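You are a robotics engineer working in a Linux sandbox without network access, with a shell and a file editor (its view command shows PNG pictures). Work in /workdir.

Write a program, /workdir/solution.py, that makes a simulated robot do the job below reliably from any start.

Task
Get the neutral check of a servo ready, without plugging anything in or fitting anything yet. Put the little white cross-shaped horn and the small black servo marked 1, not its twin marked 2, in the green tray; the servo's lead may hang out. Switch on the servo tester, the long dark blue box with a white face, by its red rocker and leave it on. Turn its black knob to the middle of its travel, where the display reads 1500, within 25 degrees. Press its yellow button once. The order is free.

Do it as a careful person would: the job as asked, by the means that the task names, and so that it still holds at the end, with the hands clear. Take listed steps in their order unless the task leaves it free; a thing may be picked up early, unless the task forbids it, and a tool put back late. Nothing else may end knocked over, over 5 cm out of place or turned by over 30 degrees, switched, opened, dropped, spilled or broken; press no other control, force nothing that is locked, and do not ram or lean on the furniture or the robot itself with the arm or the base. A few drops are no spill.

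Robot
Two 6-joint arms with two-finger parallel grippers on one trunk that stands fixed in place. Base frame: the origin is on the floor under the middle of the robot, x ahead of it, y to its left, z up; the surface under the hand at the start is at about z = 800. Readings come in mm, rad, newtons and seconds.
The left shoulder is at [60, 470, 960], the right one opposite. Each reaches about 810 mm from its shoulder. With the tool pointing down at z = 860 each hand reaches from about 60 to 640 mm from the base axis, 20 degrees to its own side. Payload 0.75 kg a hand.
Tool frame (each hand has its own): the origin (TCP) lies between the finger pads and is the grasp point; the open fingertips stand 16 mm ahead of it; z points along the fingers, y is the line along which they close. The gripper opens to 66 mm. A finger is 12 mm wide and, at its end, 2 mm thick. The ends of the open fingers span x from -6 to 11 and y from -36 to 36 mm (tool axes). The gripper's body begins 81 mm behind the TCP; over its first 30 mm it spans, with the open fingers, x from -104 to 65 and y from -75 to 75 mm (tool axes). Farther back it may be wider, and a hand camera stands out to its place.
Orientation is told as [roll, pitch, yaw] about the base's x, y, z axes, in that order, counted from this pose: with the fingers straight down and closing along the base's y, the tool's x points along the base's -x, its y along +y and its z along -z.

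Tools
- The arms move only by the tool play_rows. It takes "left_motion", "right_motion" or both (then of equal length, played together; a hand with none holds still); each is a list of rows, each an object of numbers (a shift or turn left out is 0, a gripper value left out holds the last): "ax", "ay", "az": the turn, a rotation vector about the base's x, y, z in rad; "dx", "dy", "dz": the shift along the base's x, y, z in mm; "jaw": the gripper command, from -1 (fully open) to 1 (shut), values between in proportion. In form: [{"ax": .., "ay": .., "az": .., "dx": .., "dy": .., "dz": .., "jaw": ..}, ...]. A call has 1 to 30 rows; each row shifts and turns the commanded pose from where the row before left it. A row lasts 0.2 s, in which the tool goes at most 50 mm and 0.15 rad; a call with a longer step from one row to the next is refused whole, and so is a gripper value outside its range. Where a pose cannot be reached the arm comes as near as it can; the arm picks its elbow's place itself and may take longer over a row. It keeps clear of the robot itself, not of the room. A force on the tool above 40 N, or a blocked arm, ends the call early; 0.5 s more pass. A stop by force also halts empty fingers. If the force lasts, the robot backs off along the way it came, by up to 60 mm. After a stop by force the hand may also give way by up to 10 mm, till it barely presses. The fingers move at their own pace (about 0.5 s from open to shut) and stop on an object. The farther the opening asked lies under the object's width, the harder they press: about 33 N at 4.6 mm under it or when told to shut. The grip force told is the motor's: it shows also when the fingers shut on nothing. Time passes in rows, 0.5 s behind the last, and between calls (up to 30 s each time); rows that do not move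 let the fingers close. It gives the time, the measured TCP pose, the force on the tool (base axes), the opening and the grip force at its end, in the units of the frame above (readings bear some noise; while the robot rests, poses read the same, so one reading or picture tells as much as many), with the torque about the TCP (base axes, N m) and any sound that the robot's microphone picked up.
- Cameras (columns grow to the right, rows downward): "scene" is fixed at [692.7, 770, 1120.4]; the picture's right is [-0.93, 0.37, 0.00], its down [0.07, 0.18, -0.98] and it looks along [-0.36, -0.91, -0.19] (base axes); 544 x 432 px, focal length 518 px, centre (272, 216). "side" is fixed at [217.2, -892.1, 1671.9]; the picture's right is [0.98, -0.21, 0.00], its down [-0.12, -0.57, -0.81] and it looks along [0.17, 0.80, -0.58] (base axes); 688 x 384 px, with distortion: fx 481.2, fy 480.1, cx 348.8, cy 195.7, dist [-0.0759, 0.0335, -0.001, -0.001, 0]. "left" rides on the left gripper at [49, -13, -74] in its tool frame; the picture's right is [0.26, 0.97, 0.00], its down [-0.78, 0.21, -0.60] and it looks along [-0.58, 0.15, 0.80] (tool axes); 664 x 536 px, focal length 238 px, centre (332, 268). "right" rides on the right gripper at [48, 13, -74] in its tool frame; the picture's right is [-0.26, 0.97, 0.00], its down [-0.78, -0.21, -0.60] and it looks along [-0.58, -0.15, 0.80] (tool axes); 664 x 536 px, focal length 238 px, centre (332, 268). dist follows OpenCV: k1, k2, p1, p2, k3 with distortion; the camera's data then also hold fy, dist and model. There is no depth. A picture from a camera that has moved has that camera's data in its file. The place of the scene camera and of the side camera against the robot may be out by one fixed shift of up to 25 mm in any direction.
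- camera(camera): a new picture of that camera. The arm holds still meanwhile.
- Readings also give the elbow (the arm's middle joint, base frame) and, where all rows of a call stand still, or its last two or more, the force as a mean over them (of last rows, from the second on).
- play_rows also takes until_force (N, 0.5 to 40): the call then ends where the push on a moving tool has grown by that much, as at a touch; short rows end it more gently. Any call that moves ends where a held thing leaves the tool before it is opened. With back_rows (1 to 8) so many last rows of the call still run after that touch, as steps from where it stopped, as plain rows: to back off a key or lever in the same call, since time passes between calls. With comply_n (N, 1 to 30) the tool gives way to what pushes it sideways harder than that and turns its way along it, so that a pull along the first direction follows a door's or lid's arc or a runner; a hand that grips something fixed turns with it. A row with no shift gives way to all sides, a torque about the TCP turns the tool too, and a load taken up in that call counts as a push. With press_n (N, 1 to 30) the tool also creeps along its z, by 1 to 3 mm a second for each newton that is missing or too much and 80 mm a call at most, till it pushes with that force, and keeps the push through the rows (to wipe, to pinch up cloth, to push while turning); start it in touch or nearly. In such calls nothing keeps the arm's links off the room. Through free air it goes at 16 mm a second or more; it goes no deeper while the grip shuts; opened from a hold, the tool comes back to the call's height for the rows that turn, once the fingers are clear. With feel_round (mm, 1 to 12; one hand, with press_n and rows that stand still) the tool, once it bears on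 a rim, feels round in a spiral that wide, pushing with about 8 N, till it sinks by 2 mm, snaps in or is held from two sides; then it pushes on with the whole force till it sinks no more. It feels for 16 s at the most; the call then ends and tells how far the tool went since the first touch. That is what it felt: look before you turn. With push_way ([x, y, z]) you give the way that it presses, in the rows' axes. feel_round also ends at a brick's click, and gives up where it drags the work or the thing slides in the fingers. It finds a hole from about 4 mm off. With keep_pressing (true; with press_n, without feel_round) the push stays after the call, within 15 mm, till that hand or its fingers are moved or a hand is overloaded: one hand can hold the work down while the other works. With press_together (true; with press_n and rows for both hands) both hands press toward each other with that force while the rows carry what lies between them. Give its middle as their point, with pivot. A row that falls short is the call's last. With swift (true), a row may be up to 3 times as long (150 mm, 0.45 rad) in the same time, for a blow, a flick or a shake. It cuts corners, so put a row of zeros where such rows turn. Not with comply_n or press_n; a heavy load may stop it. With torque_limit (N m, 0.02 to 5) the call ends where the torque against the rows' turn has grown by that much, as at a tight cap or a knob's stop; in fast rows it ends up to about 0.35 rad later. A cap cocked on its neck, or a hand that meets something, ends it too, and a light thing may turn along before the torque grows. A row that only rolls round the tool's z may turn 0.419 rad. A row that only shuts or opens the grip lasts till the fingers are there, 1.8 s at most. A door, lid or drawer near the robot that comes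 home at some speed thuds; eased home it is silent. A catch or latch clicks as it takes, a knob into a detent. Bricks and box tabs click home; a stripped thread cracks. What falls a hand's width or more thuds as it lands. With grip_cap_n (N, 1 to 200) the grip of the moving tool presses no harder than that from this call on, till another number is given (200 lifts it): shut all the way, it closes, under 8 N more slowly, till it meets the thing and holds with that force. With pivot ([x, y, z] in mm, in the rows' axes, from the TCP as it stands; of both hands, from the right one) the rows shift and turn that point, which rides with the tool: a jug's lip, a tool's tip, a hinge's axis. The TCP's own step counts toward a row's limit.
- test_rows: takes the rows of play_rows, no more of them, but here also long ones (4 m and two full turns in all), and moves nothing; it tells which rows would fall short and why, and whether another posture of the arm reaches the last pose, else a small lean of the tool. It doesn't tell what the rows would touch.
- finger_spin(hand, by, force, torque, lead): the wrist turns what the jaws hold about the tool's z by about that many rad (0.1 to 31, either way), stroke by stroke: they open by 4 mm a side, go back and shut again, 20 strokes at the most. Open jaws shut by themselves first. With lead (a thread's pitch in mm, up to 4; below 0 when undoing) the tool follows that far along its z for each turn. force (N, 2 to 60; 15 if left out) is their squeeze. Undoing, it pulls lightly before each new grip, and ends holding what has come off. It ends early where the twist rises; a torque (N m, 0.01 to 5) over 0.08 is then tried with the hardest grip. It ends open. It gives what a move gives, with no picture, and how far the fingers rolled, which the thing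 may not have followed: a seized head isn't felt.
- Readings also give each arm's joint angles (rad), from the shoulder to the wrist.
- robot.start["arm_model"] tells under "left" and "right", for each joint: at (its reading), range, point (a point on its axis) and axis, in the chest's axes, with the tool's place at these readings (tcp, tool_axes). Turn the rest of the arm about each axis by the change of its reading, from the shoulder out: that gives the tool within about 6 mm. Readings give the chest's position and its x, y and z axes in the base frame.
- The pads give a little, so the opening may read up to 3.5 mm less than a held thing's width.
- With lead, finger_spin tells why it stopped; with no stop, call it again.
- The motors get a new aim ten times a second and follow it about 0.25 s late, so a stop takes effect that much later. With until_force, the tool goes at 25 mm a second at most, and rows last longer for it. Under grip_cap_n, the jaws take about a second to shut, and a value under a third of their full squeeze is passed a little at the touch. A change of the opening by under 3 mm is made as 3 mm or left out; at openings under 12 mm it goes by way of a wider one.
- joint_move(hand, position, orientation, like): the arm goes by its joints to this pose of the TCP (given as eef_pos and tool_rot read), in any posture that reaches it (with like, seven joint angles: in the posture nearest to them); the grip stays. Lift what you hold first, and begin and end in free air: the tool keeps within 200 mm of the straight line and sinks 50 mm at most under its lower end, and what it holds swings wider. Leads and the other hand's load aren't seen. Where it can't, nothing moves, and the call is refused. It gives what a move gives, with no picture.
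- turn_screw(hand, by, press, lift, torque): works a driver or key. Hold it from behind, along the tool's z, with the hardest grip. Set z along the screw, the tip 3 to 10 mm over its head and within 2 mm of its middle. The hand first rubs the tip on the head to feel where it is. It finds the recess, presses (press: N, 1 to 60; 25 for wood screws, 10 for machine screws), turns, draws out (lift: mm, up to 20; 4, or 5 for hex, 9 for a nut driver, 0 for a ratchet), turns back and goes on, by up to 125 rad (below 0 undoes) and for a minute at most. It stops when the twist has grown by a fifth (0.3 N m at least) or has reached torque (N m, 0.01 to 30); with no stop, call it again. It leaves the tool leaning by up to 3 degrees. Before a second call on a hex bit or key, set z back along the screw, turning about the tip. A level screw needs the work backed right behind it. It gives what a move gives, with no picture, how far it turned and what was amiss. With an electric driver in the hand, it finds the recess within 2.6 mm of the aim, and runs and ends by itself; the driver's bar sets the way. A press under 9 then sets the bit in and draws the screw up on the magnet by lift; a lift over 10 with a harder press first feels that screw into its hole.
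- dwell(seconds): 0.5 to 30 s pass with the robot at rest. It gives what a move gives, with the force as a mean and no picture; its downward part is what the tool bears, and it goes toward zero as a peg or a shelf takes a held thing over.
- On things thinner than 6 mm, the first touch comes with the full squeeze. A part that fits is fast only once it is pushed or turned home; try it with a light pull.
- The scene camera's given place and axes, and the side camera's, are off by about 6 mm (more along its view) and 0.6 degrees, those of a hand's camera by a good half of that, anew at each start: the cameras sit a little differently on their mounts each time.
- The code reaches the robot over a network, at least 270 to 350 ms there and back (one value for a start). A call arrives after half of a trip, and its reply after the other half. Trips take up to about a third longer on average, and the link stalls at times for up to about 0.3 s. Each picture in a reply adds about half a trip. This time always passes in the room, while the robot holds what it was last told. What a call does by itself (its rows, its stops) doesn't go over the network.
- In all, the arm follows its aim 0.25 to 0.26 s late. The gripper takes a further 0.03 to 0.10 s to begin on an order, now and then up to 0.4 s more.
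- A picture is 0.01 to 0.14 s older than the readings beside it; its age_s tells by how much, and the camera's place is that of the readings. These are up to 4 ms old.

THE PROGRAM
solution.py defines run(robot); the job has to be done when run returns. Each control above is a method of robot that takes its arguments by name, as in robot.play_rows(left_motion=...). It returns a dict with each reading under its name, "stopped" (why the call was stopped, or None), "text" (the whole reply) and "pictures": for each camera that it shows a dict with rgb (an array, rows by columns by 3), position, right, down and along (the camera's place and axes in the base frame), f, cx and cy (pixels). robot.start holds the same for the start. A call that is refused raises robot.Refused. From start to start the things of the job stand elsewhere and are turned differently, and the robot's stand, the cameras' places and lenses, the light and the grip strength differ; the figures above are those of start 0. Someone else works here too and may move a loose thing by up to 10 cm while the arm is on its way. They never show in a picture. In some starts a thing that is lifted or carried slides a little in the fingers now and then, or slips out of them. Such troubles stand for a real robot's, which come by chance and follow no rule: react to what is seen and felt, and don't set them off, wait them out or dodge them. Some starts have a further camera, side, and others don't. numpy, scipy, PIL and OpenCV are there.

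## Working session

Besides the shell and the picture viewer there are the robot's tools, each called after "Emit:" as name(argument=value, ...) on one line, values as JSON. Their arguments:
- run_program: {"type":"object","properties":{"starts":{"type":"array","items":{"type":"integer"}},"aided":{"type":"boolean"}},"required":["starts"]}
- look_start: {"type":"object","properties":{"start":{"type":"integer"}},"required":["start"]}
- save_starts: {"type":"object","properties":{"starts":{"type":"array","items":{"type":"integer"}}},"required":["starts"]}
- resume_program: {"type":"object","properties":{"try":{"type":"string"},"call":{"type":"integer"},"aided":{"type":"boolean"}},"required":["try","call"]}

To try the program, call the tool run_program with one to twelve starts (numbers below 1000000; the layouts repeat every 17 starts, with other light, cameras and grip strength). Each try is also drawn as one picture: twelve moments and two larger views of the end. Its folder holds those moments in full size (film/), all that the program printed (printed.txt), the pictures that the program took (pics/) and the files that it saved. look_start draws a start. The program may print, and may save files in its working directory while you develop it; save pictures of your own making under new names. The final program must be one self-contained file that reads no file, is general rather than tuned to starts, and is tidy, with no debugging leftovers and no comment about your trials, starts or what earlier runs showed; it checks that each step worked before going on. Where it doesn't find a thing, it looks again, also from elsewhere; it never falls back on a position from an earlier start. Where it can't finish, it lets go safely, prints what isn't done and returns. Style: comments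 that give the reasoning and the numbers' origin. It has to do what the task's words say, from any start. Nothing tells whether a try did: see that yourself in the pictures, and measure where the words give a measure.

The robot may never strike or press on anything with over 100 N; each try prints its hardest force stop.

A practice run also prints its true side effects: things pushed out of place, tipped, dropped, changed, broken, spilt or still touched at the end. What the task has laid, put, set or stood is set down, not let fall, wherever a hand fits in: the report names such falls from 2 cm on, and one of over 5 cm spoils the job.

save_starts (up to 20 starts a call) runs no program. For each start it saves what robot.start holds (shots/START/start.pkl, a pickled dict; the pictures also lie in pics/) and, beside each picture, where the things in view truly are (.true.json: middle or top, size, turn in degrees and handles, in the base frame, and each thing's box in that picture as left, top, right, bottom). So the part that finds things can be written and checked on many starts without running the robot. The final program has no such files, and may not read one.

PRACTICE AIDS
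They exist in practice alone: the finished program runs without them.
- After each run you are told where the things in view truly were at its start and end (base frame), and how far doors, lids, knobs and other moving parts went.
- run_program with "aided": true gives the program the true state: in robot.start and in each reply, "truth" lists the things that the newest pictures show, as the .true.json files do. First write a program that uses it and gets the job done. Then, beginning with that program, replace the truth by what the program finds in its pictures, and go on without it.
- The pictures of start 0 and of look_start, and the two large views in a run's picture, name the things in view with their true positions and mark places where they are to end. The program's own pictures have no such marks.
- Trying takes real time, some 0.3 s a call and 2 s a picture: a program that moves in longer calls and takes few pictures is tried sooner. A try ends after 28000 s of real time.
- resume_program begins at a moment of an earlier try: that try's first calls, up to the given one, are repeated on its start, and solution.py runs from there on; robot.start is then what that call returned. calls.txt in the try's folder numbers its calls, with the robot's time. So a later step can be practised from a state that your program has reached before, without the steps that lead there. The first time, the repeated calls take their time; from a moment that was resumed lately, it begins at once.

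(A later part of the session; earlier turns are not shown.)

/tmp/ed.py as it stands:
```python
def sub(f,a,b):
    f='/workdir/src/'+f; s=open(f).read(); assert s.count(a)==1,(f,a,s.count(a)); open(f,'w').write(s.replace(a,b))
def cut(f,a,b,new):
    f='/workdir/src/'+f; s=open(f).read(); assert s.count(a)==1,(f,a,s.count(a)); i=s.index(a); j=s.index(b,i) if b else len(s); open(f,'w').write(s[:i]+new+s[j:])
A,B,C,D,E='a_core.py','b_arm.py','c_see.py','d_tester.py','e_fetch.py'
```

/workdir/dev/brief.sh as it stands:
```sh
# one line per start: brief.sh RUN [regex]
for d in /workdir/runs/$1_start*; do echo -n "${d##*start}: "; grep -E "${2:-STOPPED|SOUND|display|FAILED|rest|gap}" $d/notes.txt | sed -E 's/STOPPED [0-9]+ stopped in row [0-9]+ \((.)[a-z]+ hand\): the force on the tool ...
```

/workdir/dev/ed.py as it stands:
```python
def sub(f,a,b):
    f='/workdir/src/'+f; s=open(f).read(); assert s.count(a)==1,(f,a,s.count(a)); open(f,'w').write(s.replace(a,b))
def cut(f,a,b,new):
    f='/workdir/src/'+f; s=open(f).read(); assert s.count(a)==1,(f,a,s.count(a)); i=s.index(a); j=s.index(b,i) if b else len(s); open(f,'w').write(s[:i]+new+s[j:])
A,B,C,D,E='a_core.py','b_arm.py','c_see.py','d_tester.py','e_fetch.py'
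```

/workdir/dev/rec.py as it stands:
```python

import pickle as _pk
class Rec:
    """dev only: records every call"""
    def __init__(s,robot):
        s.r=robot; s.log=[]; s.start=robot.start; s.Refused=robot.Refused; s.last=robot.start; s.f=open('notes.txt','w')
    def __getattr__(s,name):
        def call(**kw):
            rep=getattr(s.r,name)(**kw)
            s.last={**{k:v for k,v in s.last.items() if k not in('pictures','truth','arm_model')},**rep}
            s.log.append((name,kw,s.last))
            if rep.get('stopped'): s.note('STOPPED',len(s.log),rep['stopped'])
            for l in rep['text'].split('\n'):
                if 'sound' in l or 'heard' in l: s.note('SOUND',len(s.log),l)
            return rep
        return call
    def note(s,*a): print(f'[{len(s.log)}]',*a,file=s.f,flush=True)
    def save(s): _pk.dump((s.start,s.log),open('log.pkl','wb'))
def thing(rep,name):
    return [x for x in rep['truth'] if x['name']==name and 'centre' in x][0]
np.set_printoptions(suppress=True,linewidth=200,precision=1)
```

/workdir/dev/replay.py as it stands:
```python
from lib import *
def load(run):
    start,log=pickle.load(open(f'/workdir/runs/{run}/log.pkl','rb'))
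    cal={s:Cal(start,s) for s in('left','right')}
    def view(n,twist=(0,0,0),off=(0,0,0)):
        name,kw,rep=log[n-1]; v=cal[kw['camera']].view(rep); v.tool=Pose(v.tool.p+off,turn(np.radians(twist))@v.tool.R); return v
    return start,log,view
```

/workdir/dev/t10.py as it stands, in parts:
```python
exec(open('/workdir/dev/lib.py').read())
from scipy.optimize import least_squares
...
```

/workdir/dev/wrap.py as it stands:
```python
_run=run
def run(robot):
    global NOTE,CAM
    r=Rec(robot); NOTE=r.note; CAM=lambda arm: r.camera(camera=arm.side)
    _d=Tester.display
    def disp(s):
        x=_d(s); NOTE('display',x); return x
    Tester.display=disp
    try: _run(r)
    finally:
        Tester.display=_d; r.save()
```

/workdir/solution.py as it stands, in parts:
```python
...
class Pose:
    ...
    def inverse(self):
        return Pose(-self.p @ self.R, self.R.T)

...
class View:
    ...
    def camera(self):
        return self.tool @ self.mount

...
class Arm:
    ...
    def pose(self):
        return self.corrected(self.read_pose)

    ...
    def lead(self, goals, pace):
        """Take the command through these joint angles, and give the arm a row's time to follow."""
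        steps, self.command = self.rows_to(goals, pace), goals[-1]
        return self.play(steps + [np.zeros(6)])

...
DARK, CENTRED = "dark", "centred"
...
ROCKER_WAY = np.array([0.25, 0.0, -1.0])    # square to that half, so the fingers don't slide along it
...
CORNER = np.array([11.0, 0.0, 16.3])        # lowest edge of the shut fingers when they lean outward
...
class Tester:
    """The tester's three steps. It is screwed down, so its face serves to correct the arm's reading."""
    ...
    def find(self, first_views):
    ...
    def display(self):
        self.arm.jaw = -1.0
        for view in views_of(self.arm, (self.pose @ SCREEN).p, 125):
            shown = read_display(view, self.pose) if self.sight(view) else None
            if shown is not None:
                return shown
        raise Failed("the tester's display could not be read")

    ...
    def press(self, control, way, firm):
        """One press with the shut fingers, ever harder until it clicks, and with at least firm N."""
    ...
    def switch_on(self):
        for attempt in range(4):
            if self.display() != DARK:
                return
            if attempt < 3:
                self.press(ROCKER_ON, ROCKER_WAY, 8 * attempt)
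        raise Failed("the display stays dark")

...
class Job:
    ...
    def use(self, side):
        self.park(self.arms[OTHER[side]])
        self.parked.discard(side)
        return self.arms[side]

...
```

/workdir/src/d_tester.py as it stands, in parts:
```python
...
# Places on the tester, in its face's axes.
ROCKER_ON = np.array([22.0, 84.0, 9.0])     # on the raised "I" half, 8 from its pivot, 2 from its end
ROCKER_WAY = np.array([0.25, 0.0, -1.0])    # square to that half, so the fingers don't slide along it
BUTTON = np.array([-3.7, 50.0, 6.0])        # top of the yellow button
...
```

View /workdir/pics/ends018.png

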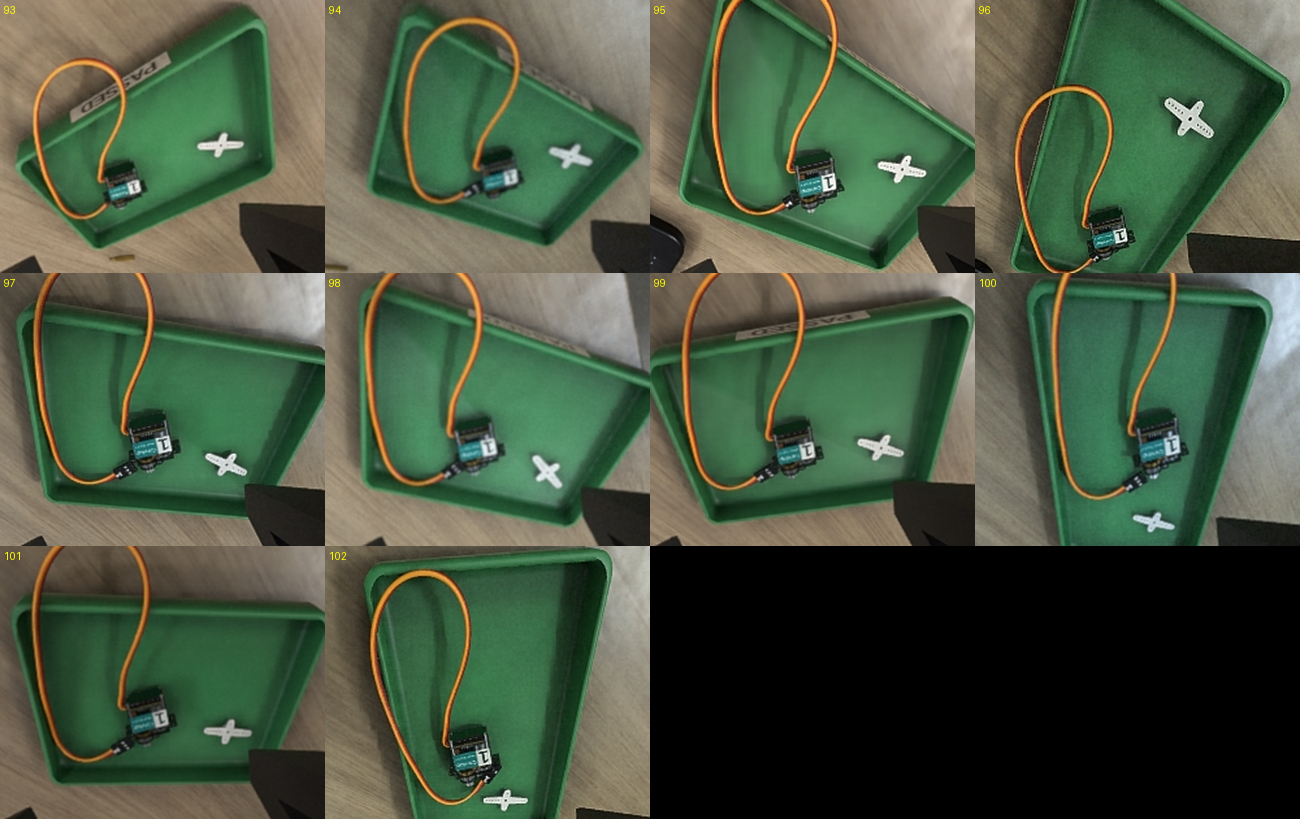

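```bash
cd /workdir && cat dev/calls.py; cat > dev/onlyswitch.py <<'EOF'

def run(robot):
    global NOTE,CAM
    r=Rec(robot); NOTE=r.note; CAM=lambda arm: r.camera(camera=arm.side)
    try:
        job=Job(r); t=Tester(job.use('left')); t.find(job.first_views)
        arm=t.arm; lead=arm.lead; press=t.press; state={'on':False}
        def lead2(goals,pace):
            ok=lead(goals,pace)
            if state['on']:
                NOTE('corner',t.pose.inverse()(arm.pose(CORNER)),'F',np.array(arm.reading['left_force']),'click',arm.clicked,ok)
                if pace==10: CAM(arm)
            return ok
        def press2(*a):
            state['on']=True; NOTE('PRESS'); press(*a); state['on']=False
        arm.lead=lead2; t.press=press2
        t.switch_on(); print('on')
    finally: r.save()
EOF
cat src/[a-x]_*.py dev/rec.py dev/onlyswitch.py > solution.py
```

```text
from lib import *
def calls(run,lo,hi):
    start,log=pickle.load(open(f'/workdir/runs/{run}/log.pkl','rb'))
    class Rb:
        Refused=Exception
        def joint_move(**k): raise Exception
    Rb.start=start; A={s:Arm(Rb,s) for s in('left','right')}; prev=start
    for n,(name,kw,rep) in enumerate(log,1):
        if lo<=n<=hi:
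            if name=='camera': print(n,'camera',kw['camera'])
            else:
                side=kw.get('hand') or ('left' if 'left_motion' in kw else 'right'); a=A[side]
                def sp(r):
                    a.reading=r; q=a.joints; return a.slack(q),q,a.read_pose
                s0,q0,P0=sp(prev); s1,q1,P1=sp(rep)
                m=kw.get(side+'_motion',[]); tot=np.sum([[r[k] for k in('dx','dy','dz')] for r in m],0) if m else ''
                np.set_printoptions(precision=1)
                print(n,name[:5],side[0],len(m),'sl',round(s1),'tot',tot,'tip',P1(TIP),'dq',((q1-q0)*1000).round().astype(int),'F',np.round(rep[side+'_force']).astype(int),'gap',rep[side+'_finger_gap'],(rep['stopped'] or '')[:17],'CLICK' if 'click' in rep['text'] else '')
        prev=rep
if __name__=='__main__':
    for r in sys.argv[2:]:
        calls(sys.argv[1],*map(int,r.split('-')));print()
```

Emit:
run_program(starts=[93,102])

```text
start 93: the program ran to its end; ended at 82 s after 51 calls; force stops 1, the hardest at 40 N; side effects: none; picture: runs/019_start93/film.png
truly, at the start (base frame, mm): cross servo horn middle [353.0, 356.0, 802.0], turned -31.0 degrees; passed parts tray top [393.0, 120.0, 803.0], turned -21.0 degrees; number one micro servo middle [637.0, -100.0, 806.0], turned -40.0 degrees; passed parts tray middle [393.0, 120.0, 811.0], turned -21.0 degrees; tester power switch middle [684.0, 289.0, 830.0], turned to -0.0 degrees (shut 0.0, open 24.0); pulse knob middle [687.0, 145.0, 833.0], turned to 67.5 degrees (shut 0.0, open 270.0); centre button middle [666.0, 255.0, 830.0], slid to -0.0 (shut 0.0, open 2.0); power bank middle [511.0, -63.0, 807.0], turned -84.0 degrees; brass standoff middle [497.0, 183.0, 802.0], turned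 -50.0 degrees; servo holder middle [535.0, 260.0, 808.0], turned -90.0 degrees; cable tie middle [516.0, -185.0, 802.0], turned 91.0 degrees; battery pack middle [535.0, 400.0, 829.0], turned -80.0 degrees; motor wire middle [571.0, -61.0, 803.0]; motor wire middle [577.0, -59.0, 804.0]; big speed controller middle [585.0, -21.0, 805.0], turned -63.0 degrees; small nylon gear middle [350.0, 500.0, 804.0], turned -90.0 degrees
truly, at the end (base frame, mm): cross servo horn middle [353.0, 356.0, 802.0], turned -31.0 degrees; passed parts tray top [393.0, 120.0, 803.0], turned -21.0 degrees; number one micro servo middle [637.0, -100.0, 806.0], turned -40.0 degrees; passed parts tray middle [393.0, 120.0, 811.0], turned -21.0 degrees; tester power switch middle [684.0, 289.0, 830.0], turned to 24.0 degrees (shut 0.0, open 24.0); pulse knob middle [687.0, 145.0, 833.0], turned to 67.5 degrees (shut 0.0, open 270.0); centre button middle [666.0, 255.0, 830.0], slid to -0.0 (shut 0.0, open 2.0); sweep button middle [666.0, 215.0, 830.0], slid to -0.0 (shut 0.0, open 2.0); servo holder middle [535.0, 260.0, 808.0], turned -90.0 degrees; double servo horn middle [828.0, 240.0, 806.0], turned -45.0 degrees; single servo horn middle [830.0, 280.0, 806.0], turned -70.0 degrees; horn tray middle [850.0, 240.0, 811.0], turned -90.0 degrees; battery pack middle [535.0, 400.0, 829.0], turned -80.0 degrees; brass standoff middle [497.0, 183.0, 802.0], turned -50.0 degrees; store button middle [634.0, 457.0, 828.0], slid to -0.0 (shut 0.0, open 2.0); battery charger middle [670.0, 460.0, 825.0], turned -90.0 degrees
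truly, parts that move: tester power switch turns from 0 (shut) to 24 (open) degrees: -0 at the start, -0 to 24 on the way, 24 at the end; pulse knob turns from 0 (shut) to 270 (open) degrees: 67.5 at the start, 67.5 to 67.5 on the way, 67.5 at the end; centre button slides from 0 (shut) to 2 (open) mm: -0 at the start, -0 to -0 on the way, -0 at the end; sweep button slides from 0 (shut) to 2 (open) mm: -0 at the start, -0 to -0 on the way, -0 at the end; store button slides from 0 (shut) to 2 (open) mm: -0 at the start, -0 to -0 on the way, -0 at the end; charge button slides from 0 (shut) to 2 (open) mm: -0 at the start, -0 to -0 on the way, -0 at the end
on

start 102: the program ran to its end; ended at 113 s after 78 calls; force stops 2, the hardest at 40 N; side effects: none; picture: runs/019_start102/film.png
truly, at the start (base frame, mm): cross servo horn middle [388.0, 211.0, 802.0], turned 4.0 degrees; passed parts tray top [345.0, -86.0, 803.0], turned -139.0 degrees; number one micro servo middle [637.0, -150.0, 806.0], turned -40.0 degrees; passed parts tray middle [345.0, -86.0, 811.0], turned -139.0 degrees; tester power switch middle [684.0, 239.0, 830.0], turned to -0.0 degrees (shut 0.0, open 24.0); pulse knob middle [687.0, 95.0, 833.0], turned to 67.5 degrees (shut 0.0, open 270.0); centre button middle [666.0, 205.0, 830.0], slid to -0.0 (shut 0.0, open 2.0); power bank middle [511.0, -113.0, 807.0], turned -84.0 degrees; battery pack middle [535.0, 350.0, 829.0], turned -80.0 degrees; small nylon gear middle [350.0, 450.0, 804.0], turned -90.0 degrees; servo holder middle [535.0, 210.0, 808.0], turned -90.0 degrees; brass standoff middle [497.0, 133.0, 802.0], turned -50.0 degrees; battery pack middle [508.0, 408.0, 807.0], turned -104.0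 degrees; cable tie middle [516.0, -235.0, 802.0], turned 91.0 degrees; motor wire middle [571.0, -111.0, 803.0]; motor wire middle [577.0, -109.0, 804.0]
truly, at the end (base frame, mm): cross servo horn middle [388.0, 211.0, 802.0], turned 4.0 degrees; passed parts tray top [345.0, -86.0, 803.0], turned -139.0 degrees; number one micro servo middle [637.0, -150.0, 806.0], turned -40.0 degrees; passed parts tray middle [345.0, -86.0, 811.0], turned -139.0 degrees; tester power switch middle [684.0, 239.0, 830.0], turned to 23.9 degrees (shut 0.0, open 24.0); pulse knob middle [687.0, 95.0, 833.0], turned to 67.5 degrees (shut 0.0, open 270.0); centre button middle [666.0, 205.0, 830.0], slid to -0.0 (shut 0.0, open 2.0); sweep button middle [666.0, 165.0, 830.0], slid to -0.0 (shut 0.0, open 2.0); servo holder middle [535.0, 210.0, 808.0], turned -90.0 degrees; battery pack middle [535.0, 350.0, 829.0], turned -80.0 degrees; double servo horn middle [828.0, 190.0, 806.0], turned -45.0 degrees; brass standoff middle [497.0, 133.0, 802.0], turned -50.0 degrees; battery charger middle [670.0, 410.0, 825.0], turned -90.0 degrees; horn tray middle [850.0, 190.0, 811.0], turned -90.0 degrees; double servo horn middle [872.0, 190.0, 806.0], turned 30.0 degrees; single servo horn middle [878.0, 237.0, 806.0], turned 5.0 degrees
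truly, parts that move: tester power switch turns from 0 (shut) to 24 (open) degrees: -0 at the start, -0 to 24 on the way, 23.9 at the end; pulse knob turns from 0 (shut) to 270 (open) degrees: 67.5 at the start, 67.5 to 67.5 on the way, 67.5 at the end; centre button slides from 0 (shut) to 2 (open) mm: -0 at the start, -0 to -0 on the way, -0 at the end; sweep button slides from 0 (shut) to 2 (open) mm: -0 at the start, -0 to -0 on the way, -0 at the end; store button slides from 0 (shut) to 2 (open) mm: -0 at the start, -0 to -0 on the way, -0 at the end; charge button slides from 0 (shut) to 2 (open) mm: -0 at the start, -0 to -0 on the way, -0 at the end
on
```

```bash
cd /workdir && cp old/final_a.py solution.py; for s in 93 102; do echo "-- $s"; cut -c1-170 runs/019_start$s/notes.txt; done; cat dev/pics.py
```

```text
-- 93
[13] PRESS
[15] corner [20.8 84.2 47.8] F [-24.6   6.1   0.4] click False True
[17] corner [22.2 83.7 25.3] F [ 7.3 -0.8  4.7] click False True
[19] corner [21.4 84.3 17.9] F [-15.5   3.7   2.5] click False True
[20] corner [23.2 84.4  8.6] F [ 8.3 -2.6  8.6] click False True
[22] corner [23.6 84.7  8.2] F [-3.3 -3.2  9. ] click False True
[24] corner [23.5 84.8  8.1] F [ 2.  -4.  10.5] click False True
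[26] corner [23.7 84.9  7.8] F [ 3.6 -5.7 13. ] click False True
[28] STOPPED 28 stopped in row 4 (left hand): the force on the tool passed its limit at 40 N (the readings are from after the stop); the commanded pose is now the measure
[29] corner [25.  85.7 11.1] F [-17.9   3.4  -3. ] click False False
[31] corner [25.6 84.2 50.7] F [ 2.6 -0.4 -8.6] click False True
[33] PRESS
[35] corner [19.4 84.2 49.3] F [-26.9   6.7  -1.9] click False True
[37] corner [23.  82.7 26.9] F [5.5 0.2 6.4] click False True
[38] corner [23.3 82.5 25.3] F [30.2 -8.9 -2.3] click False True
[39] corner [22.3 83.9 24.6] F [18.  -5.6 -5.2] click False True
[41] corner [22.6 84.5 16.5] F [-13.    4.1   1.3] click False True
[42] corner [22.1 83.6 19. ] F [20.3 -5.2 -5.5] click False True
[43] corner [20.8 84.5  9.7] F [ 8.4 -3.8 10.4] click False True
[45] SOUND 45 heard: click
[45] corner [20.4 85.6  6.7] F [-17.1   2.5   8.7] click True True
[47] corner [20.5 85.7  6.6] F [16.9 -7.  15.7] click True True
[49] corner [19.3 87.  52.3] F [-3.8  1.6 -9.1] click True True
-- 102
[11] PRESS
[13] corner [20.5 85.  47.7] F [-23.5   8.5   0.1] click False True
[15] corner [23.  82.9 25.2] F [ 6.2 -2.8  5.5] click False True
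[17] corner [22.5 84.  18.7] F [-2.1  0.2  4.1] click False True
[18] corner [22.6 85.   9.3] F [ 3.7 -3.7  9.2] click False True
[20] corner [22.8 85.3  8.8] F [-2.6 -1.6  7.3] click False True
[22] corner [22.7 85.4  9. ] F [15.2 -9.4 13.1] click False True
[24] corner [22.7 85.4  8.9] F [-3.  -4.8 13.9] click False True
[26] STOPPED 26 stopped in row 4 (left hand): the force on the tool passed its limit at 40 N (the readings are from after the stop); the commanded pose is now the measure
[26] SOUND 26 heard: click
[27] corner [23.8 89.1  8.2] F [-15.8   5.8  -1.5] click True False
[29] corner [24.1 88.3 48.7] F [-3.2 -0.2 -9. ] click True True
[32] PRESS
[34] corner [21.7 85.  50.2] F [-27.1   9.5  -2.1] click True True
[36] corner [23.  84.9 26.4] F [ 6.2 -0.9  5.6] click True True
[37] corner [22.3 84.8 25.5] F [-12.9   5.6   1.1] click True True
[39] corner [21.7 85.1 19.3] F [-24.5  10.2   0.3] click True True
[40] corner [22.8 84.9  8.8] F [16.3 -7.4  9.2] click False True
[42] corner [23.  84.9  8.4] F [-8.5  1.   8.2] click False True
[44] corner [23.1 85.   8.2] F [ 26.7 -12.2  13.1] click False True
[46] corner [23.1 85.2  8. ] F [-0.7 -4.2 10.7] click False True
[48] corner [23.1 85.3  7.9] F [ 8.7 -8.6 14.7] click False True
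[50] STOPPED 50 stopped in row 3 (left hand): the force on the tool passed its limit at 40 N (the readings are from after the stop); the commanded pose is now the measure
[50] SOUND 50 heard: click
[51] corner [24.3 88.8  6.7] F [-1.   0.4 -2.1] click True False
[53] corner [23.7 89.4 48.7] F [-1.3  0.  -8.5] click True True
[58] PRESS
[60] corner [22.3 82.6 61.8] F [-24.8   7.2   1.3] click True True
[61] corner [22.5 83.1 51.3] F [ 5.5 -2.3  6.1] click True True
[63] corner [22.  85.1 23.6] F [ 6.8 -2.4  5.2] click True True
[64] corner [21.5 85.7 24. ] F [-15.1   6.7  -2.8] click True True
[65] corner [23.  84.  25.7] F [ 8.1 -2.9  1. ] click True True
[67] corner [21.3 83.  19.8] F [-11.6   4.4   2.1] click True True
[68] SOUND 68 heard: click
[68] corner [21.3 84.1  6.7] F [14.  -7.3  9.8] click True True
[70] corner [21.2 84.2  6.6] F [-2.3 -1.  10.3] click True True
[72] corner [21.2 84.3  6.7] F [10.6 -7.7 13.3] click True True
[74] corner [21.1 84.4  6.7] F [ 16.5 -11.5  16.6] click True True
[76] corner [20.7 86.1 47.9] F [ 0.1  0.9 -8.2] click True True
from replay import *
# usage: pics.py out run cols scale x0,y0,x1,y1 n n n
out,run,cols,scale,boxs=sys.argv[1:6]
start,log=pickle.load(open(f'/workdir/runs/{run}/log.pkl','rb'))
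x0,y0,x1,y1=map(int,boxs.split(','))
ims=[]
for n in map(int,sys.argv[6:]):
    name,kw,rep=log[n-1]; im=bgr(rep['pictures'][kw['camera']]['rgb'])[y0:y1,x0:x1]
    im=cv2.resize(im,None,fx=float(scale),fy=float(scale),interpolation=cv2.INTER_CUBIC); cv2.putText(im,str(n),(5,20),0,0.7,(0,255,255),2); ims.append(im)
cols=int(cols)
while len(ims)%cols: ims.append(ims[0]*0)
cv2.imwrite(out,np.vstack([np.hstack(ims[i:i+cols]) for i in range(0,len(ims),cols)]))
```

```bash
cd /workdir && cat src/[a-x]_*.py dev/rec.py dev/wrap.py > solution.py && cd dev && python3 pics.py ../pics/rk.png 019_start102 3 3 250,215,400,345 16 19 25 28 41 49 52 66 69; cp ../old/final_a.py ../solution.py
```

```text
(no output)
```

View /workdir/pics/rk.png

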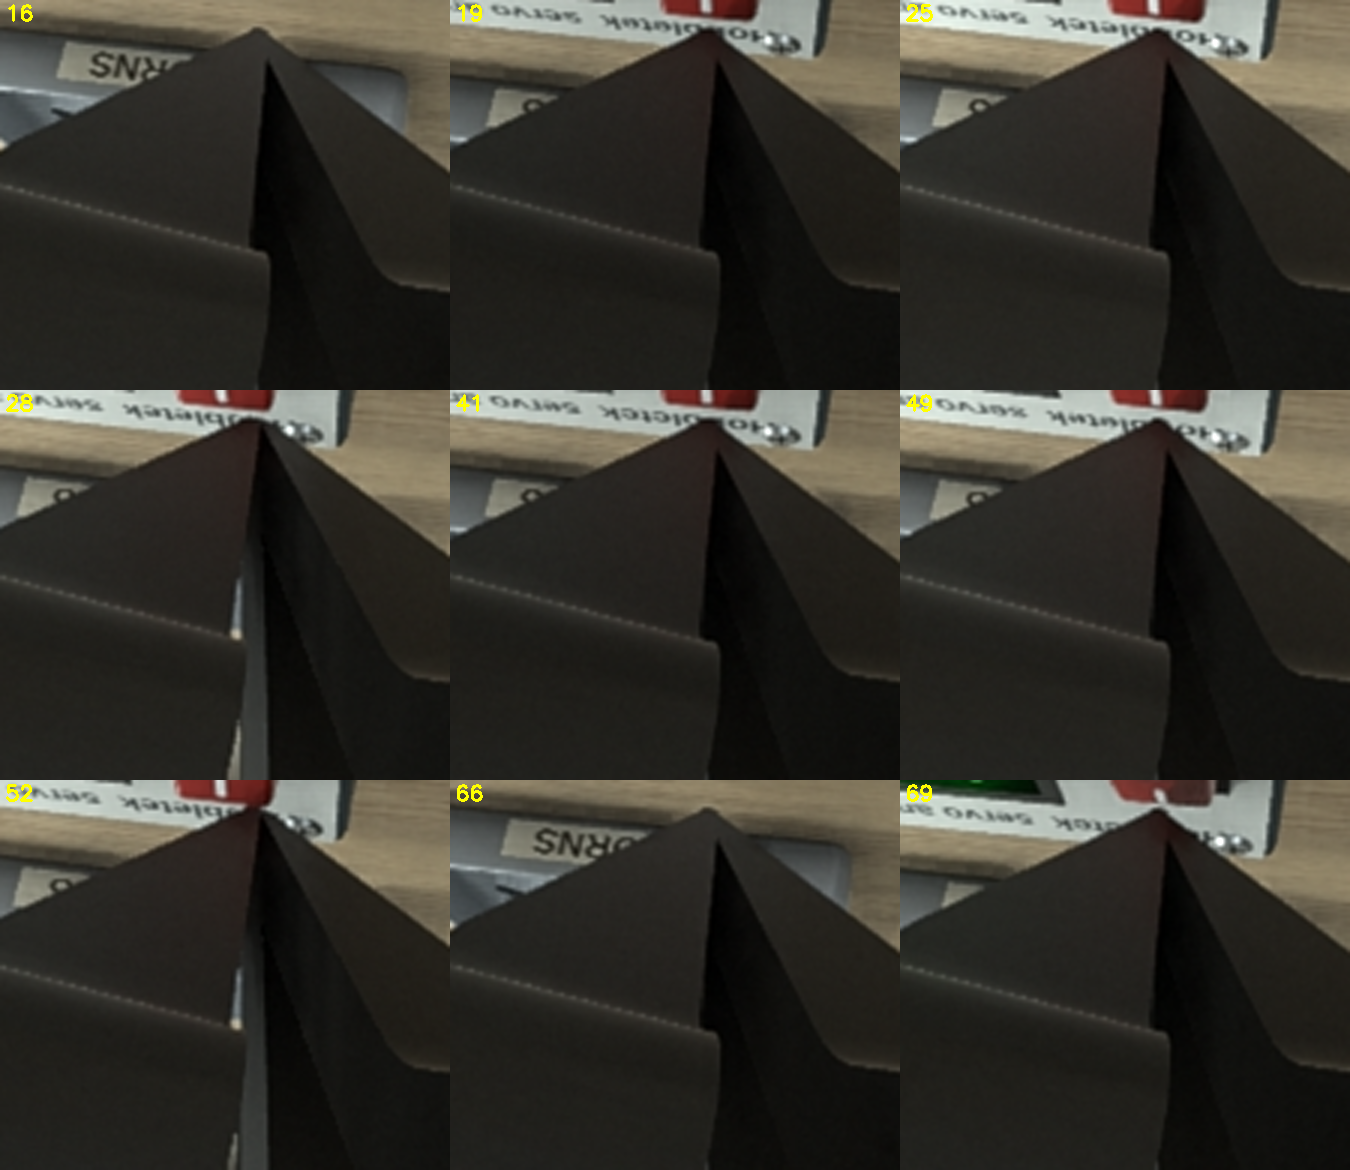

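```bash
cd /workdir && cat > dev/onlyswitch.py <<'EOF'

def run(robot):
    global NOTE,CAM
    r=Rec(robot); NOTE=r.note; CAM=lambda arm: r.camera(camera=arm.side)
    try:
        job=Job(r); t=Tester(job.use('left')); t.find(job.first_views)
        arm=t.arm; lead=arm.lead; rows=[]
        def lead2(goals,pace):
            ok=lead(goals,pace)
            if pace==10:
                c=t.pose.inverse()(arm.pose(CORNER)); rows.append(f"{c[0]:.1f}/{c[1]:.0f}/{c[2]:.1f}{'c' if arm.clicked else ''}{'' if ok else 'S'}")
            return ok
        arm.lead=lead2
        for x in (18,19,20,21,17,19.5,20.5,18.5):
            rows.clear(); t.press(np.array([x,84,9-(22-x)*0.21]),ROCKER_WAY,0); line_=' '.join(rows)
            on=t.display()!=DARK
            NOTE('aim',x,'ON' if on else 'off',line_)
            for k in range(3):
                if not on: break
                t.press(np.array([8.0,84,8.5]),np.array([-0.25,0,-1]),8*k); on=t.display()!=DARK
            if on: NOTE('cannot switch off'); break
    finally: r.save()
EOF
cat src/[a-x]_*.py dev/rec.py dev/onlyswitch.py > solution.py
```

```text
(no output)
```

Emit:
run_program(starts=[93,102,91,96])

```text
start 93: the program ran to its end; ended at 369 s after 229 calls; force stops 1, the hardest at 40 N; side effects: none; picture: runs/020_start93/film.png
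truly, at the start (base frame, mm): cross servo horn middle [353.0, 356.0, 802.0], turned -31.0 degrees; passed parts tray top [393.0, 120.0, 803.0], turned -21.0 degrees; number one micro servo middle [637.0, -100.0, 806.0], turned -40.0 degrees; passed parts tray middle [393.0, 120.0, 811.0], turned -21.0 degrees; tester power switch middle [684.0, 289.0, 830.0], turned to -0.0 degrees (shut 0.0, open 24.0); pulse knob middle [687.0, 145.0, 833.0], turned to 67.5 degrees (shut 0.0, open 270.0); centre button middle [666.0, 255.0, 830.0], slid to -0.0 (shut 0.0, open 2.0); power bank middle [511.0, -63.0, 807.0], turned -84.0 degrees; brass standoff middle [497.0, 183.0, 802.0], turned -50.0 degrees; servo holder middle [535.0, 260.0, 808.0], turned -90.0 degrees; cable tie middle [516.0, -185.0, 802.0], turned 91.0 degrees; battery pack middle [535.0, 400.0, 829.0], turned -80.0 degrees; motor wire middle [571.0, -61.0, 803.0]; motor wire middle [577.0, -59.0, 804.0]; big speed controller middle [585.0, -21.0, 805.0], turned -63.0 degrees; small nylon gear middle [350.0, 500.0, 804.0], turned -90.0 degrees
truly, at the end (base frame, mm): cross servo horn middle [353.0, 356.0, 802.0], turned -31.0 degrees; passed parts tray top [393.0, 120.0, 803.0], turned -21.0 degrees; number one micro servo middle [637.0, -100.0, 806.0], turned -40.0 degrees; passed parts tray middle [393.0, 120.0, 811.0], turned -21.0 degrees; tester power switch middle [684.0, 289.0, 830.0], turned to 0.0 degrees (shut 0.0, open 24.0); pulse knob middle [687.0, 145.0, 833.0], turned to 67.5 degrees (shut 0.0, open 270.0); centre button middle [666.0, 255.0, 830.0], slid to -0.0 (shut 0.0, open 2.0); sweep button middle [666.0, 215.0, 830.0], slid to -0.0 (shut 0.0, open 2.0); servo holder middle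 [535.0, 260.0, 808.0], turned -90.0 degrees; double servo horn middle [828.0, 240.0, 806.0], turned -45.0 degrees; single servo horn middle [830.0, 280.0, 806.0], turned -70.0 degrees; horn tray middle [850.0, 240.0, 811.0], turned -90.0 degrees; battery pack middle [535.0, 400.0, 829.0], turned -80.0 degrees; brass standoff middle [497.0, 183.0, 802.0], turned -50.0 degrees; store button middle [634.0, 457.0, 828.0], slid to -0.0 (shut 0.0, open 2.0); battery charger middle [670.0, 460.0, 825.0], turned -90.0 degrees
truly, parts that move: tester power switch turns from 0 (shut) to 24 (open) degrees: -0 at the start, -0 to 24 on the way, 0 at the end; pulse knob turns from 0 (shut) to 270 (open) degrees: 67.5 at the start, 67.5 to 67.5 on the way, 67.5 at the end; centre button slides from 0 (shut) to 2 (open) mm: -0 at the start, -0 to -0 on the way, -0 at the end; sweep button slides from 0 (shut) to 2 (open) mm: -0 at the start, -0 to -0 on the way, -0 at the end; store button slides from 0 (shut) to 2 (open) mm: -0 at the start, -0 to -0 on the way, -0 at the end; charge button slides from 0 (shut) to 2 (open) mm: -0 at the start, -0 to -0 on the way, -0 at the end

start 102: the program ran to its end; ended at 386 s after 232 calls; force stops 0; side effects: none; picture: runs/020_start102/film.png
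truly, at the start (base frame, mm): cross servo horn middle [388.0, 211.0, 802.0], turned 4.0 degrees; passed parts tray top [345.0, -86.0, 803.0], turned -139.0 degrees; number one micro servo middle [637.0, -150.0, 806.0], turned -40.0 degrees; passed parts tray middle [345.0, -86.0, 811.0], turned -139.0 degrees; tester power switch middle [684.0, 239.0, 830.0], turned to -0.0 degrees (shut 0.0, open 24.0); pulse knob middle [687.0, 95.0, 833.0], turned to 67.5 degrees (shut 0.0, open 270.0); centre button middle [666.0, 205.0, 830.0], slid to -0.0 (shut 0.0, open 2.0); power bank middle [511.0, -113.0, 807.0], turned -84.0 degrees; battery pack middle [535.0, 350.0, 829.0], turned -80.0 degrees; small nylon gear middle [350.0, 450.0, 804.0], turned -90.0 degrees; servo holder middle [535.0, 210.0, 808.0], turned -90.0 degrees; brass standoff middle [497.0, 133.0, 802.0], turned -50.0 degrees; battery pack middle [508.0, 408.0, 807.0], turned -104.0 degrees; cable tie middle [516.0, -235.0, 802.0], turned 91.0 degrees; motor wire middle [571.0, -111.0, 803.0]; motor wire middle [577.0, -109.0, 804.0]
truly, at the end (base frame, mm): cross servo horn middle [388.0, 211.0, 802.0], turned 4.0 degrees; passed parts tray top [345.0, -86.0, 803.0], turned -139.0 degrees; number one micro servo middle [637.0, -150.0, 806.0], turned -40.0 degrees; passed parts tray middle [345.0, -86.0, 811.0], turned -139.0 degrees; tester power switch middle [684.0, 239.0, 830.0], turned to 0.0 degrees (shut 0.0, open 24.0); pulse knob middle [687.0, 95.0, 833.0], turned to 67.5 degrees (shut 0.0, open 270.0); centre button middle [666.0, 205.0, 830.0], slid to -0.0 (shut 0.0, open 2.0); sweep button middle [666.0, 165.0, 830.0], slid to -0.0 (shut 0.0, open 2.0); servo holder middle [535.0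, 210.0, 808.0], turned -90.0 degrees; battery pack middle [535.0, 350.0, 829.0], turned -80.0 degrees; battery charger middle [670.0, 410.0, 825.0], turned -90.0 degrees; single servo horn middle [830.0, 230.0, 806.0], turned -70.0 degrees; double servo horn middle [828.0, 190.0, 806.0], turned -45.0 degrees; brass standoff middle [497.0, 133.0, 802.0], turned -50.0 degrees; battery pack middle [508.0, 408.0, 807.0], turned -104.0 degrees; horn tray middle [850.0, 190.0, 811.0], turned -90.0 degrees
truly, parts that move: tester power switch turns from 0 (shut) to 24 (open) degrees: -0 at the start, -0 to 24 on the way, 0 at the end; pulse knob turns from 0 (shut) to 270 (open) degrees: 67.5 at the start, 67.5 to 67.5 on the way, 67.5 at the end; centre button slides from 0 (shut) to 2 (open) mm: -0 at the start, -0 to -0 on the way, -0 at the end; sweep button slides from 0 (shut) to 2 (open) mm: -0 at the start, -0 to -0 on the way, -0 at the end; store button slides from 0 (shut) to 2 (open) mm: -0 at the start, -0 to -0 on the way, -0 at the end; charge button slides from 0 (shut) to 2 (open) mm: -0 at the start, -0 to -0 on the way, -0 at the end

start 91: the program ran to its end; ended at 414 s after 241 calls; force stops 1, the hardest at 40 N; side effects: none; picture: runs/020_start91/film.png
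truly, at the start (base frame, mm): cross servo horn middle [343.0, 199.0, 802.0], turned -109.0 degrees; passed parts tray top [372.0, -94.0, 803.0], turned -86.0 degrees; number one micro servo middle [637.0, -200.0, 806.0], turned -40.0 degrees; passed parts tray middle [372.0, -94.0, 811.0], turned -86.0 degrees; tester power switch middle [684.0, 189.0, 830.0], turned to -0.0 degrees (shut 0.0, open 24.0); pulse knob middle [687.0, 45.0, 833.0], turned to 67.5 degrees (shut 0.0, open 270.0); centre button middle [666.0, 155.0, 830.0], slid to -0.0 (shut 0.0, open 2.0); battery pack middle [535.0, 300.0, 829.0], turned -80.0 degrees; small nylon gear middle [350.0, 400.0, 804.0], turned -90.0 degrees; servo holder middle [535.0, 160.0, 808.0], turned -90.0 degrees; battery pack middle [508.0, 358.0, 807.0], turned -104.0 degrees; brass standoff middle [497.0, 83.0, 802.0], turned -50.0 degrees; power bank middle [511.0, -163.0, 807.0], turned -84.0 degrees; battery pack middle [544.0, 440.0, 807.0], turned -81.0 degrees; store button middle [634.0, 357.0, 828.0], slid to -0.0 (shut 0.0, open 2.0); cable tie middle [516.0, -285.0, 802.0], turned 91.0 degrees
truly, at the end (base frame, mm): cross servo horn middle [343.0, 199.0, 802.0], turned -109.0 degrees; passed parts tray top [372.0, -94.0, 803.0], turned -86.0 degrees; number one micro servo middle [637.0, -200.0, 806.0], turned -40.0 degrees; passed parts tray middle [372.0, -94.0, 811.0], turned -86.0 degrees; tester power switch middle [684.0, 189.0, 830.0], turned to 0.0 degrees (shut 0.0, open 24.0); pulse knob middle [687.0, 45.0, 833.0], turned to 67.5 degrees (shut 0.0, open 270.0); centre button middle [666.0, 155.0, 830.0], slid to -0.0 (shut 0.0, open 2.0); sweep button middle [666.0, 115.0, 830.0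], slid to -0.0 (shut 0.0, open 2.0); servo holder middle [535.0, 160.0, 808.0], turned -90.0 degrees; battery pack middle [535.0, 300.0, 829.0], turned -80.0 degrees; store button middle [634.0, 357.0, 828.0], slid to -0.0 (shut 0.0, open 2.0); brass standoff middle [497.0, 83.0, 802.0], turned -50.0 degrees; battery charger middle [670.0, 360.0, 825.0], turned -90.0 degrees; horn tray middle [850.0, 140.0, 811.0], turned -90.0 degrees; battery pack middle [508.0, 358.0, 807.0], turned -104.0 degrees; double servo horn middle [872.0, 140.0, 806.0], turned 30.0 degrees
truly, parts that move: tester power switch turns from 0 (shut) to 24 (open) degrees: -0 at the start, -0 to 24 on the way, 0 at the end; pulse knob turns from 0 (shut) to 270 (open) degrees: 67.5 at the start, 67.5 to 67.5 on the way, 67.5 at the end; centre button slides from 0 (shut) to 2 (open) mm: -0 at the start, -0 to -0 on the way, -0 at the end; store button slides from 0 (shut) to 2 (open) mm: -0 at the start, -0 to -0 on the way, -0 at the end; sweep button slides from 0 (shut) to 2 (open) mm: -0 at the start, -0 to -0 on the way, -0 at the end

start 96: the program ran to its end; ended at 453 s after 261 calls; force stops 0; side effects: none; picture: runs/020_start96/film.png
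truly, at the start (base frame, mm): cross servo horn middle [406.0, 276.0, 802.0], turned -150.0 degrees; passed parts tray top [363.0, -27.0, 803.0], turned 19.0 degrees; number one micro servo middle [637.0, -150.0, 806.0], turned -40.0 degrees; passed parts tray middle [363.0, -27.0, 811.0], turned 19.0 degrees; tester power switch middle [684.0, 239.0, 830.0], turned to -0.0 degrees (shut 0.0, open 24.0); pulse knob middle [687.0, 95.0, 833.0], turned to 67.5 degrees (shut 0.0, open 270.0); centre button middle [666.0, 205.0, 830.0], slid to -0.0 (shut 0.0, open 2.0); battery pack middle [535.0, 350.0, 829.0], turned -80.0 degrees; battery pack middle [508.0, 408.0, 807.0], turned -104.0 degrees; small nylon gear middle [350.0, 450.0, 804.0], turned -90.0 degrees; servo holder middle [535.0, 210.0, 808.0], turned -90.0 degrees; brass standoff middle [497.0, 133.0, 802.0], turned -50.0 degrees; power bank middle [511.0, -113.0, 807.0], turned -85.0 degrees; battery pack middle [544.0, 489.0, 807.0], turned -81.0 degrees; store button middle [634.0, 407.0, 828.0], slid to -0.0 (shut 0.0, open 2.0); charge button middle [634.0, 439.0, 828.0], slid to -0.0 (shut 0.0, open 2.0)
truly, at the end (base frame, mm): cross servo horn middle [406.0, 276.0, 802.0], turned -150.0 degrees; passed parts tray top [363.0, -27.0, 803.0], turned 19.0 degrees; number one micro servo middle [637.0, -150.0, 806.0], turned -40.0 degrees; passed parts tray middle [363.0, -27.0, 811.0], turned 19.0 degrees; tester power switch middle [684.0, 239.0, 830.0], turned to 0.0 degrees (shut 0.0, open 24.0); pulse knob middle [687.0, 95.0, 833.0], turned to 67.5 degrees (shut 0.0, open 270.0); centre button middle [666.0, 205.0, 830.0], slid to -0.0 (shut 0.0, open 2.0); sweep button middle [666.0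, 165.0, 830.0], slid to -0.0 (shut 0.0, open 2.0); servo holder middle [535.0, 210.0, 808.0], turned -90.0 degrees; battery pack middle [535.0, 350.0, 829.0], turned -80.0 degrees; double servo horn middle [828.0, 190.0, 806.0], turned -45.0 degrees; battery charger middle [670.0, 410.0, 825.0], turned -90.0 degrees; horn tray middle [850.0, 190.0, 811.0], turned -90.0 degrees; double servo horn middle [872.0, 190.0, 806.0], turned 30.0 degrees; single servo horn middle [878.0, 236.0, 806.0], turned 5.0 degrees; cross servo horn middle [872.0, 144.0, 806.0], turned 55.0 degrees
truly, parts that move: tester power switch turns from 0 (shut) to 24 (open) degrees: -0 at the start, -0 to 24 on the way, 0 at the end; pulse knob turns from 0 (shut) to 270 (open) degrees: 67.5 at the start, 67.5 to 67.5 on the way, 67.5 at the end; centre button slides from 0 (shut) to 2 (open) mm: -0 at the start, -0 to -0 on the way, -0 at the end; store button slides from 0 (shut) to 2 (open) mm: -0 at the start, -0 to -0 on the way, -0 at the end; charge button slides from 0 (shut) to 2 (open) mm: -0 at the start, -0 to -0 on the way, -0 at the end; parts scale tare button slides from 0 (shut) to 2 (open) mm: -0 at the start, -0 to -0 on the way, -0 at the end; sweep button slides from 0 (shut) to 2 (open) mm: -0 at the start, -0 to -0 on the way, -0 at the end
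```

```bash
cd /workdir && cp old/final_a.py solution.py; for d in runs/020_*; do echo "-- $d"; grep -E 'aim|cannot' $d/notes.txt | cut -c1-170; done
```

```text
-- runs/020_start102
[23] aim 18 ON 18.9/85/7.1c 19.1/85/6.9c
[49] aim 19 ON 19.1/85/6.8c 19.2/85/6.8c
[75] aim 20 ON 20.7/85/9.5 20.0/86/6.7c 19.9/87/6.7c
[103] aim 21 ON 20.1/86/6.7c 20.1/86/6.6c
[134] aim 17 ON 18.1/84/8.8 18.0/85/7.1c 18.1/86/7.0c
[158] aim 19.5 ON 19.8/86/6.4c 19.9/86/6.4c
[185] aim 20.5 ON 20.5/84/8.9 20.7/85/6.5c 20.6/85/6.4c
[212] aim 18.5 ON 18.9/86/8.0 18.7/86/6.7c 18.7/86/6.7c
-- runs/020_start91
[29] aim 18 ON 18.8/85/8.6 18.9/85/8.4 18.8/87/6.3c 18.8/88/6.4c
[58] aim 19 ON 18.8/85/8.7 19.0/87/6.5c 19.1/87/6.4c
[87] aim 20 ON 19.9/86/6.5c 19.8/86/6.5c
[122] aim 21 ON 20.5/84/8.3 19.9/87/5.9c 19.9/87/5.9c
[147] aim 17 ON 17.6/84/7.8 17.9/85/7.0c 18.0/85/7.0c
[170] aim 19.5 ON 20.0/86/6.0c 20.1/86/5.9c
[199] aim 20.5 ON 21.0/84/7.7 21.0/86/5.9c 20.9/86/5.9c
[228] aim 18.5 ON 18.4/84/8.4 18.3/85/8.3 18.4/87/6.5c 19.7/89/6.4cS
-- runs/020_start93
[31] aim 18 ON 17.4/85/9.1 17.4/85/9.0 16.6/85/9.1 16.8/85/8.9 16.8/87/7.5c 16.9/88/8.1cS
[62] aim 19 ON 18.7/85/9.4 18.9/85/9.1 18.4/86/6.9c 18.3/86/6.8c
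[92] aim 20 ON 20.2/83/9.5 20.0/84/7.2c 20.3/84/7.1c
[117] aim 21 ON 21.0/86/7.2c 21.2/86/7.0c
[150] aim 17 off 16.7/85/8.8 16.7/85/8.7 16.7/85/8.5 16.7/85/8.3 16.7/86/8.1 16.5/87/7.3c
[162] aim 19.5 ON 19.5/86/7.1c 19.4/86/7.1c
[185] aim 20.5 ON 19.5/84/7.4c 19.6/84/7.4c
[215] aim 18.5 ON 18.5/84/9.5 18.7/85/9.3 18.3/86/7.3c 18.2/86/7.3c
-- runs/020_start96
[38] aim 18 ON 18.5/85/8.5 17.9/86/6.9c 18.0/86/6.8c
[66] aim 19 ON 19.3/84/8.6 19.1/85/6.8c 18.7/85/7.1c
[97] aim 20 ON 19.3/85/8.8 18.7/86/6.7c 18.6/86/6.7c
[131] aim 21 ON 20.2/83/9.6 19.9/85/7.0c 19.8/85/6.8c
[162] aim 17 ON 17.4/84/7.7 17.4/84/7.7 17.1/85/6.9c 17.0/85/7.0c
[191] aim 19.5 ON 20.0/85/9.2 19.3/86/6.9c 19.2/86/6.8c
[218] aim 20.5 ON 20.3/86/6.7c 20.1/86/6.8c
[247] aim 18.5 ON 19.1/84/8.6 18.4/85/6.8c 18.2/85/6.9c
```

```bash
cd /workdir && python3 - <<'EOF'
import sys; sys.path.insert(0,'/workdir/dev')
from ed import *
sub(D,'''ROCKER_ON = np.array([22.0, 84.0, 9.0])     # on the raised "I" half, 8 from its pivot, 2 from its end
''','''ROCKER_ON = np.array([20.2, 84.0, 8.6])     # raised "I" half: lever enough from 17.5, its end at 22.5
''')
EOF
cat dev/fault.py; for r in 015 016 017; do sh dev/brief.sh $r 'FAULT|FAILED|rest' | cut -c1-420; done
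```

```text
# dev only: faults
Job.work_tester=lambda s: []
_set=Job.set_in_tray
def _drop(s,arm,spots,sure):
    part=s.in_hand[0]; done=s.__dict__.setdefault('dropped',set())
    if part not in done:
        done.add(part)
        f=FRACTIONS[int(abs(s.first_views[0].rgb.sum())+len(done))%len(FRACTIONS)]
        arm.rise(part.carry)
        goal=arm.lifted(s.set_pose(arm,spots),part.carry)
        arm.glide(tips_at(arm.tip+f*(goal(TIP)-arm.tip),turn(f*turn_between(arm.pose.R,goal.R))@arm.pose.R),30)
        NOTE('DROP',part.name,f,arm.tip)
        arm.grip(arm.gap+5); arm.grip(0,20)
        raise Failed('dev drop')
    return _set(s,arm,spots,sure)
FRACTIONS=[0.0,0.1,0.2,0.3,0.4,0.55,0.7]
Job.set_in_tray=_drop
71: [39] FAILED dev drop [76] rest 1.5 [122] FAILED dev drop [159] rest 7.1 
72: [41] FAILED dev drop [79] rest 1.9 [125] FAILED dev drop [163] FAILED the tray is no longer where it was seen [179] rest 5.9 
73: [37] FAILED dev drop [78] rest 0.8 [125] FAILED dev drop [178] rest 3.2 
75: [39] FAILED dev drop [137] FAILED the fingers met something above the horn [175] FAILED dev drop [204] FAILED the fingers met something above servo 1 [246] rest -0.0 [287] FAILED the fingers met something above the horn [317] FAILED the horn is no longer where it was seen [353] FAILED the fingers met something above the horn 
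76: [39] FAILED dev drop [71] FAILED the fingers met something above the horn [103] FAILED the fingers met something above the horn [136] FAILED the left hand was stopped on its way [169] FAILED the left hand was stopped on its way [200] FAILED the left hand was stopped on its way [251] FAILED dev drop [289] rest 4.6 
77: [37] FAILED dev drop [64] FAILED the left hand was stopped on its way [81] FAILED the left hand was stopped on its way [133] FAILED dev drop [173] rest 6.2 [221] FAILED the left hand was stopped on its way [249] FAILED the left hand was stopped on its way 
72: [36] FAILED dev drop [83] rest 1.6 [131] FAILED dev drop [159] FAILED the fingers met something above servo 1 [188] FAILED the fingers met something above servo 1 [225] FAILED the fingers met something above servo 1 [261] FAILED the fingers met something above servo 1 [298] FAILED the fingers met something above servo 1 [338] FAILED the fingers met something above servo 1 [378] FAILED the fingers met something ab
75: [40] FAILED dev drop [88] FAILED dev drop [233] rest 0.6 
76: [39] FAILED dev drop [85] rest 1.9 [135] FAILED dev drop [179] rest 4.6 
77: [37] FAILED dev drop [83] FAILED dev drop [119] rest 7.6 
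72: [36] FAILED dev drop [86] rest 2.1 [132] FAILED what the right hand held has slipped out [169] FAILED dev drop [216] rest 2.3 
78: [40] FAILED dev drop [90] rest 2.3 [136] FAILED dev drop [169] FAILED the fingers missed servo 1 [204] FAILED the fingers missed servo 1 [247] FAILED the fingers missed servo 1 [288] FAILED the fingers missed servo 1 [327] FAILED the fingers missed servo 1 [370] FAILED the fingers missed servo 1 [409] FAILED the fingers missed servo 1 
80: [38] FAILED dev drop [91] rest 0.4 [137] FAILED dev drop [182] rest 1.0 
82: [36] FAILED dev drop [79] rest 4.5 [124] FAILED dev drop [172] rest -0.6 
83: [40] FAILED dev drop [81] FAILED what the right hand held has slipped out [120] FAILED dev drop [175] rest 3.1 
```

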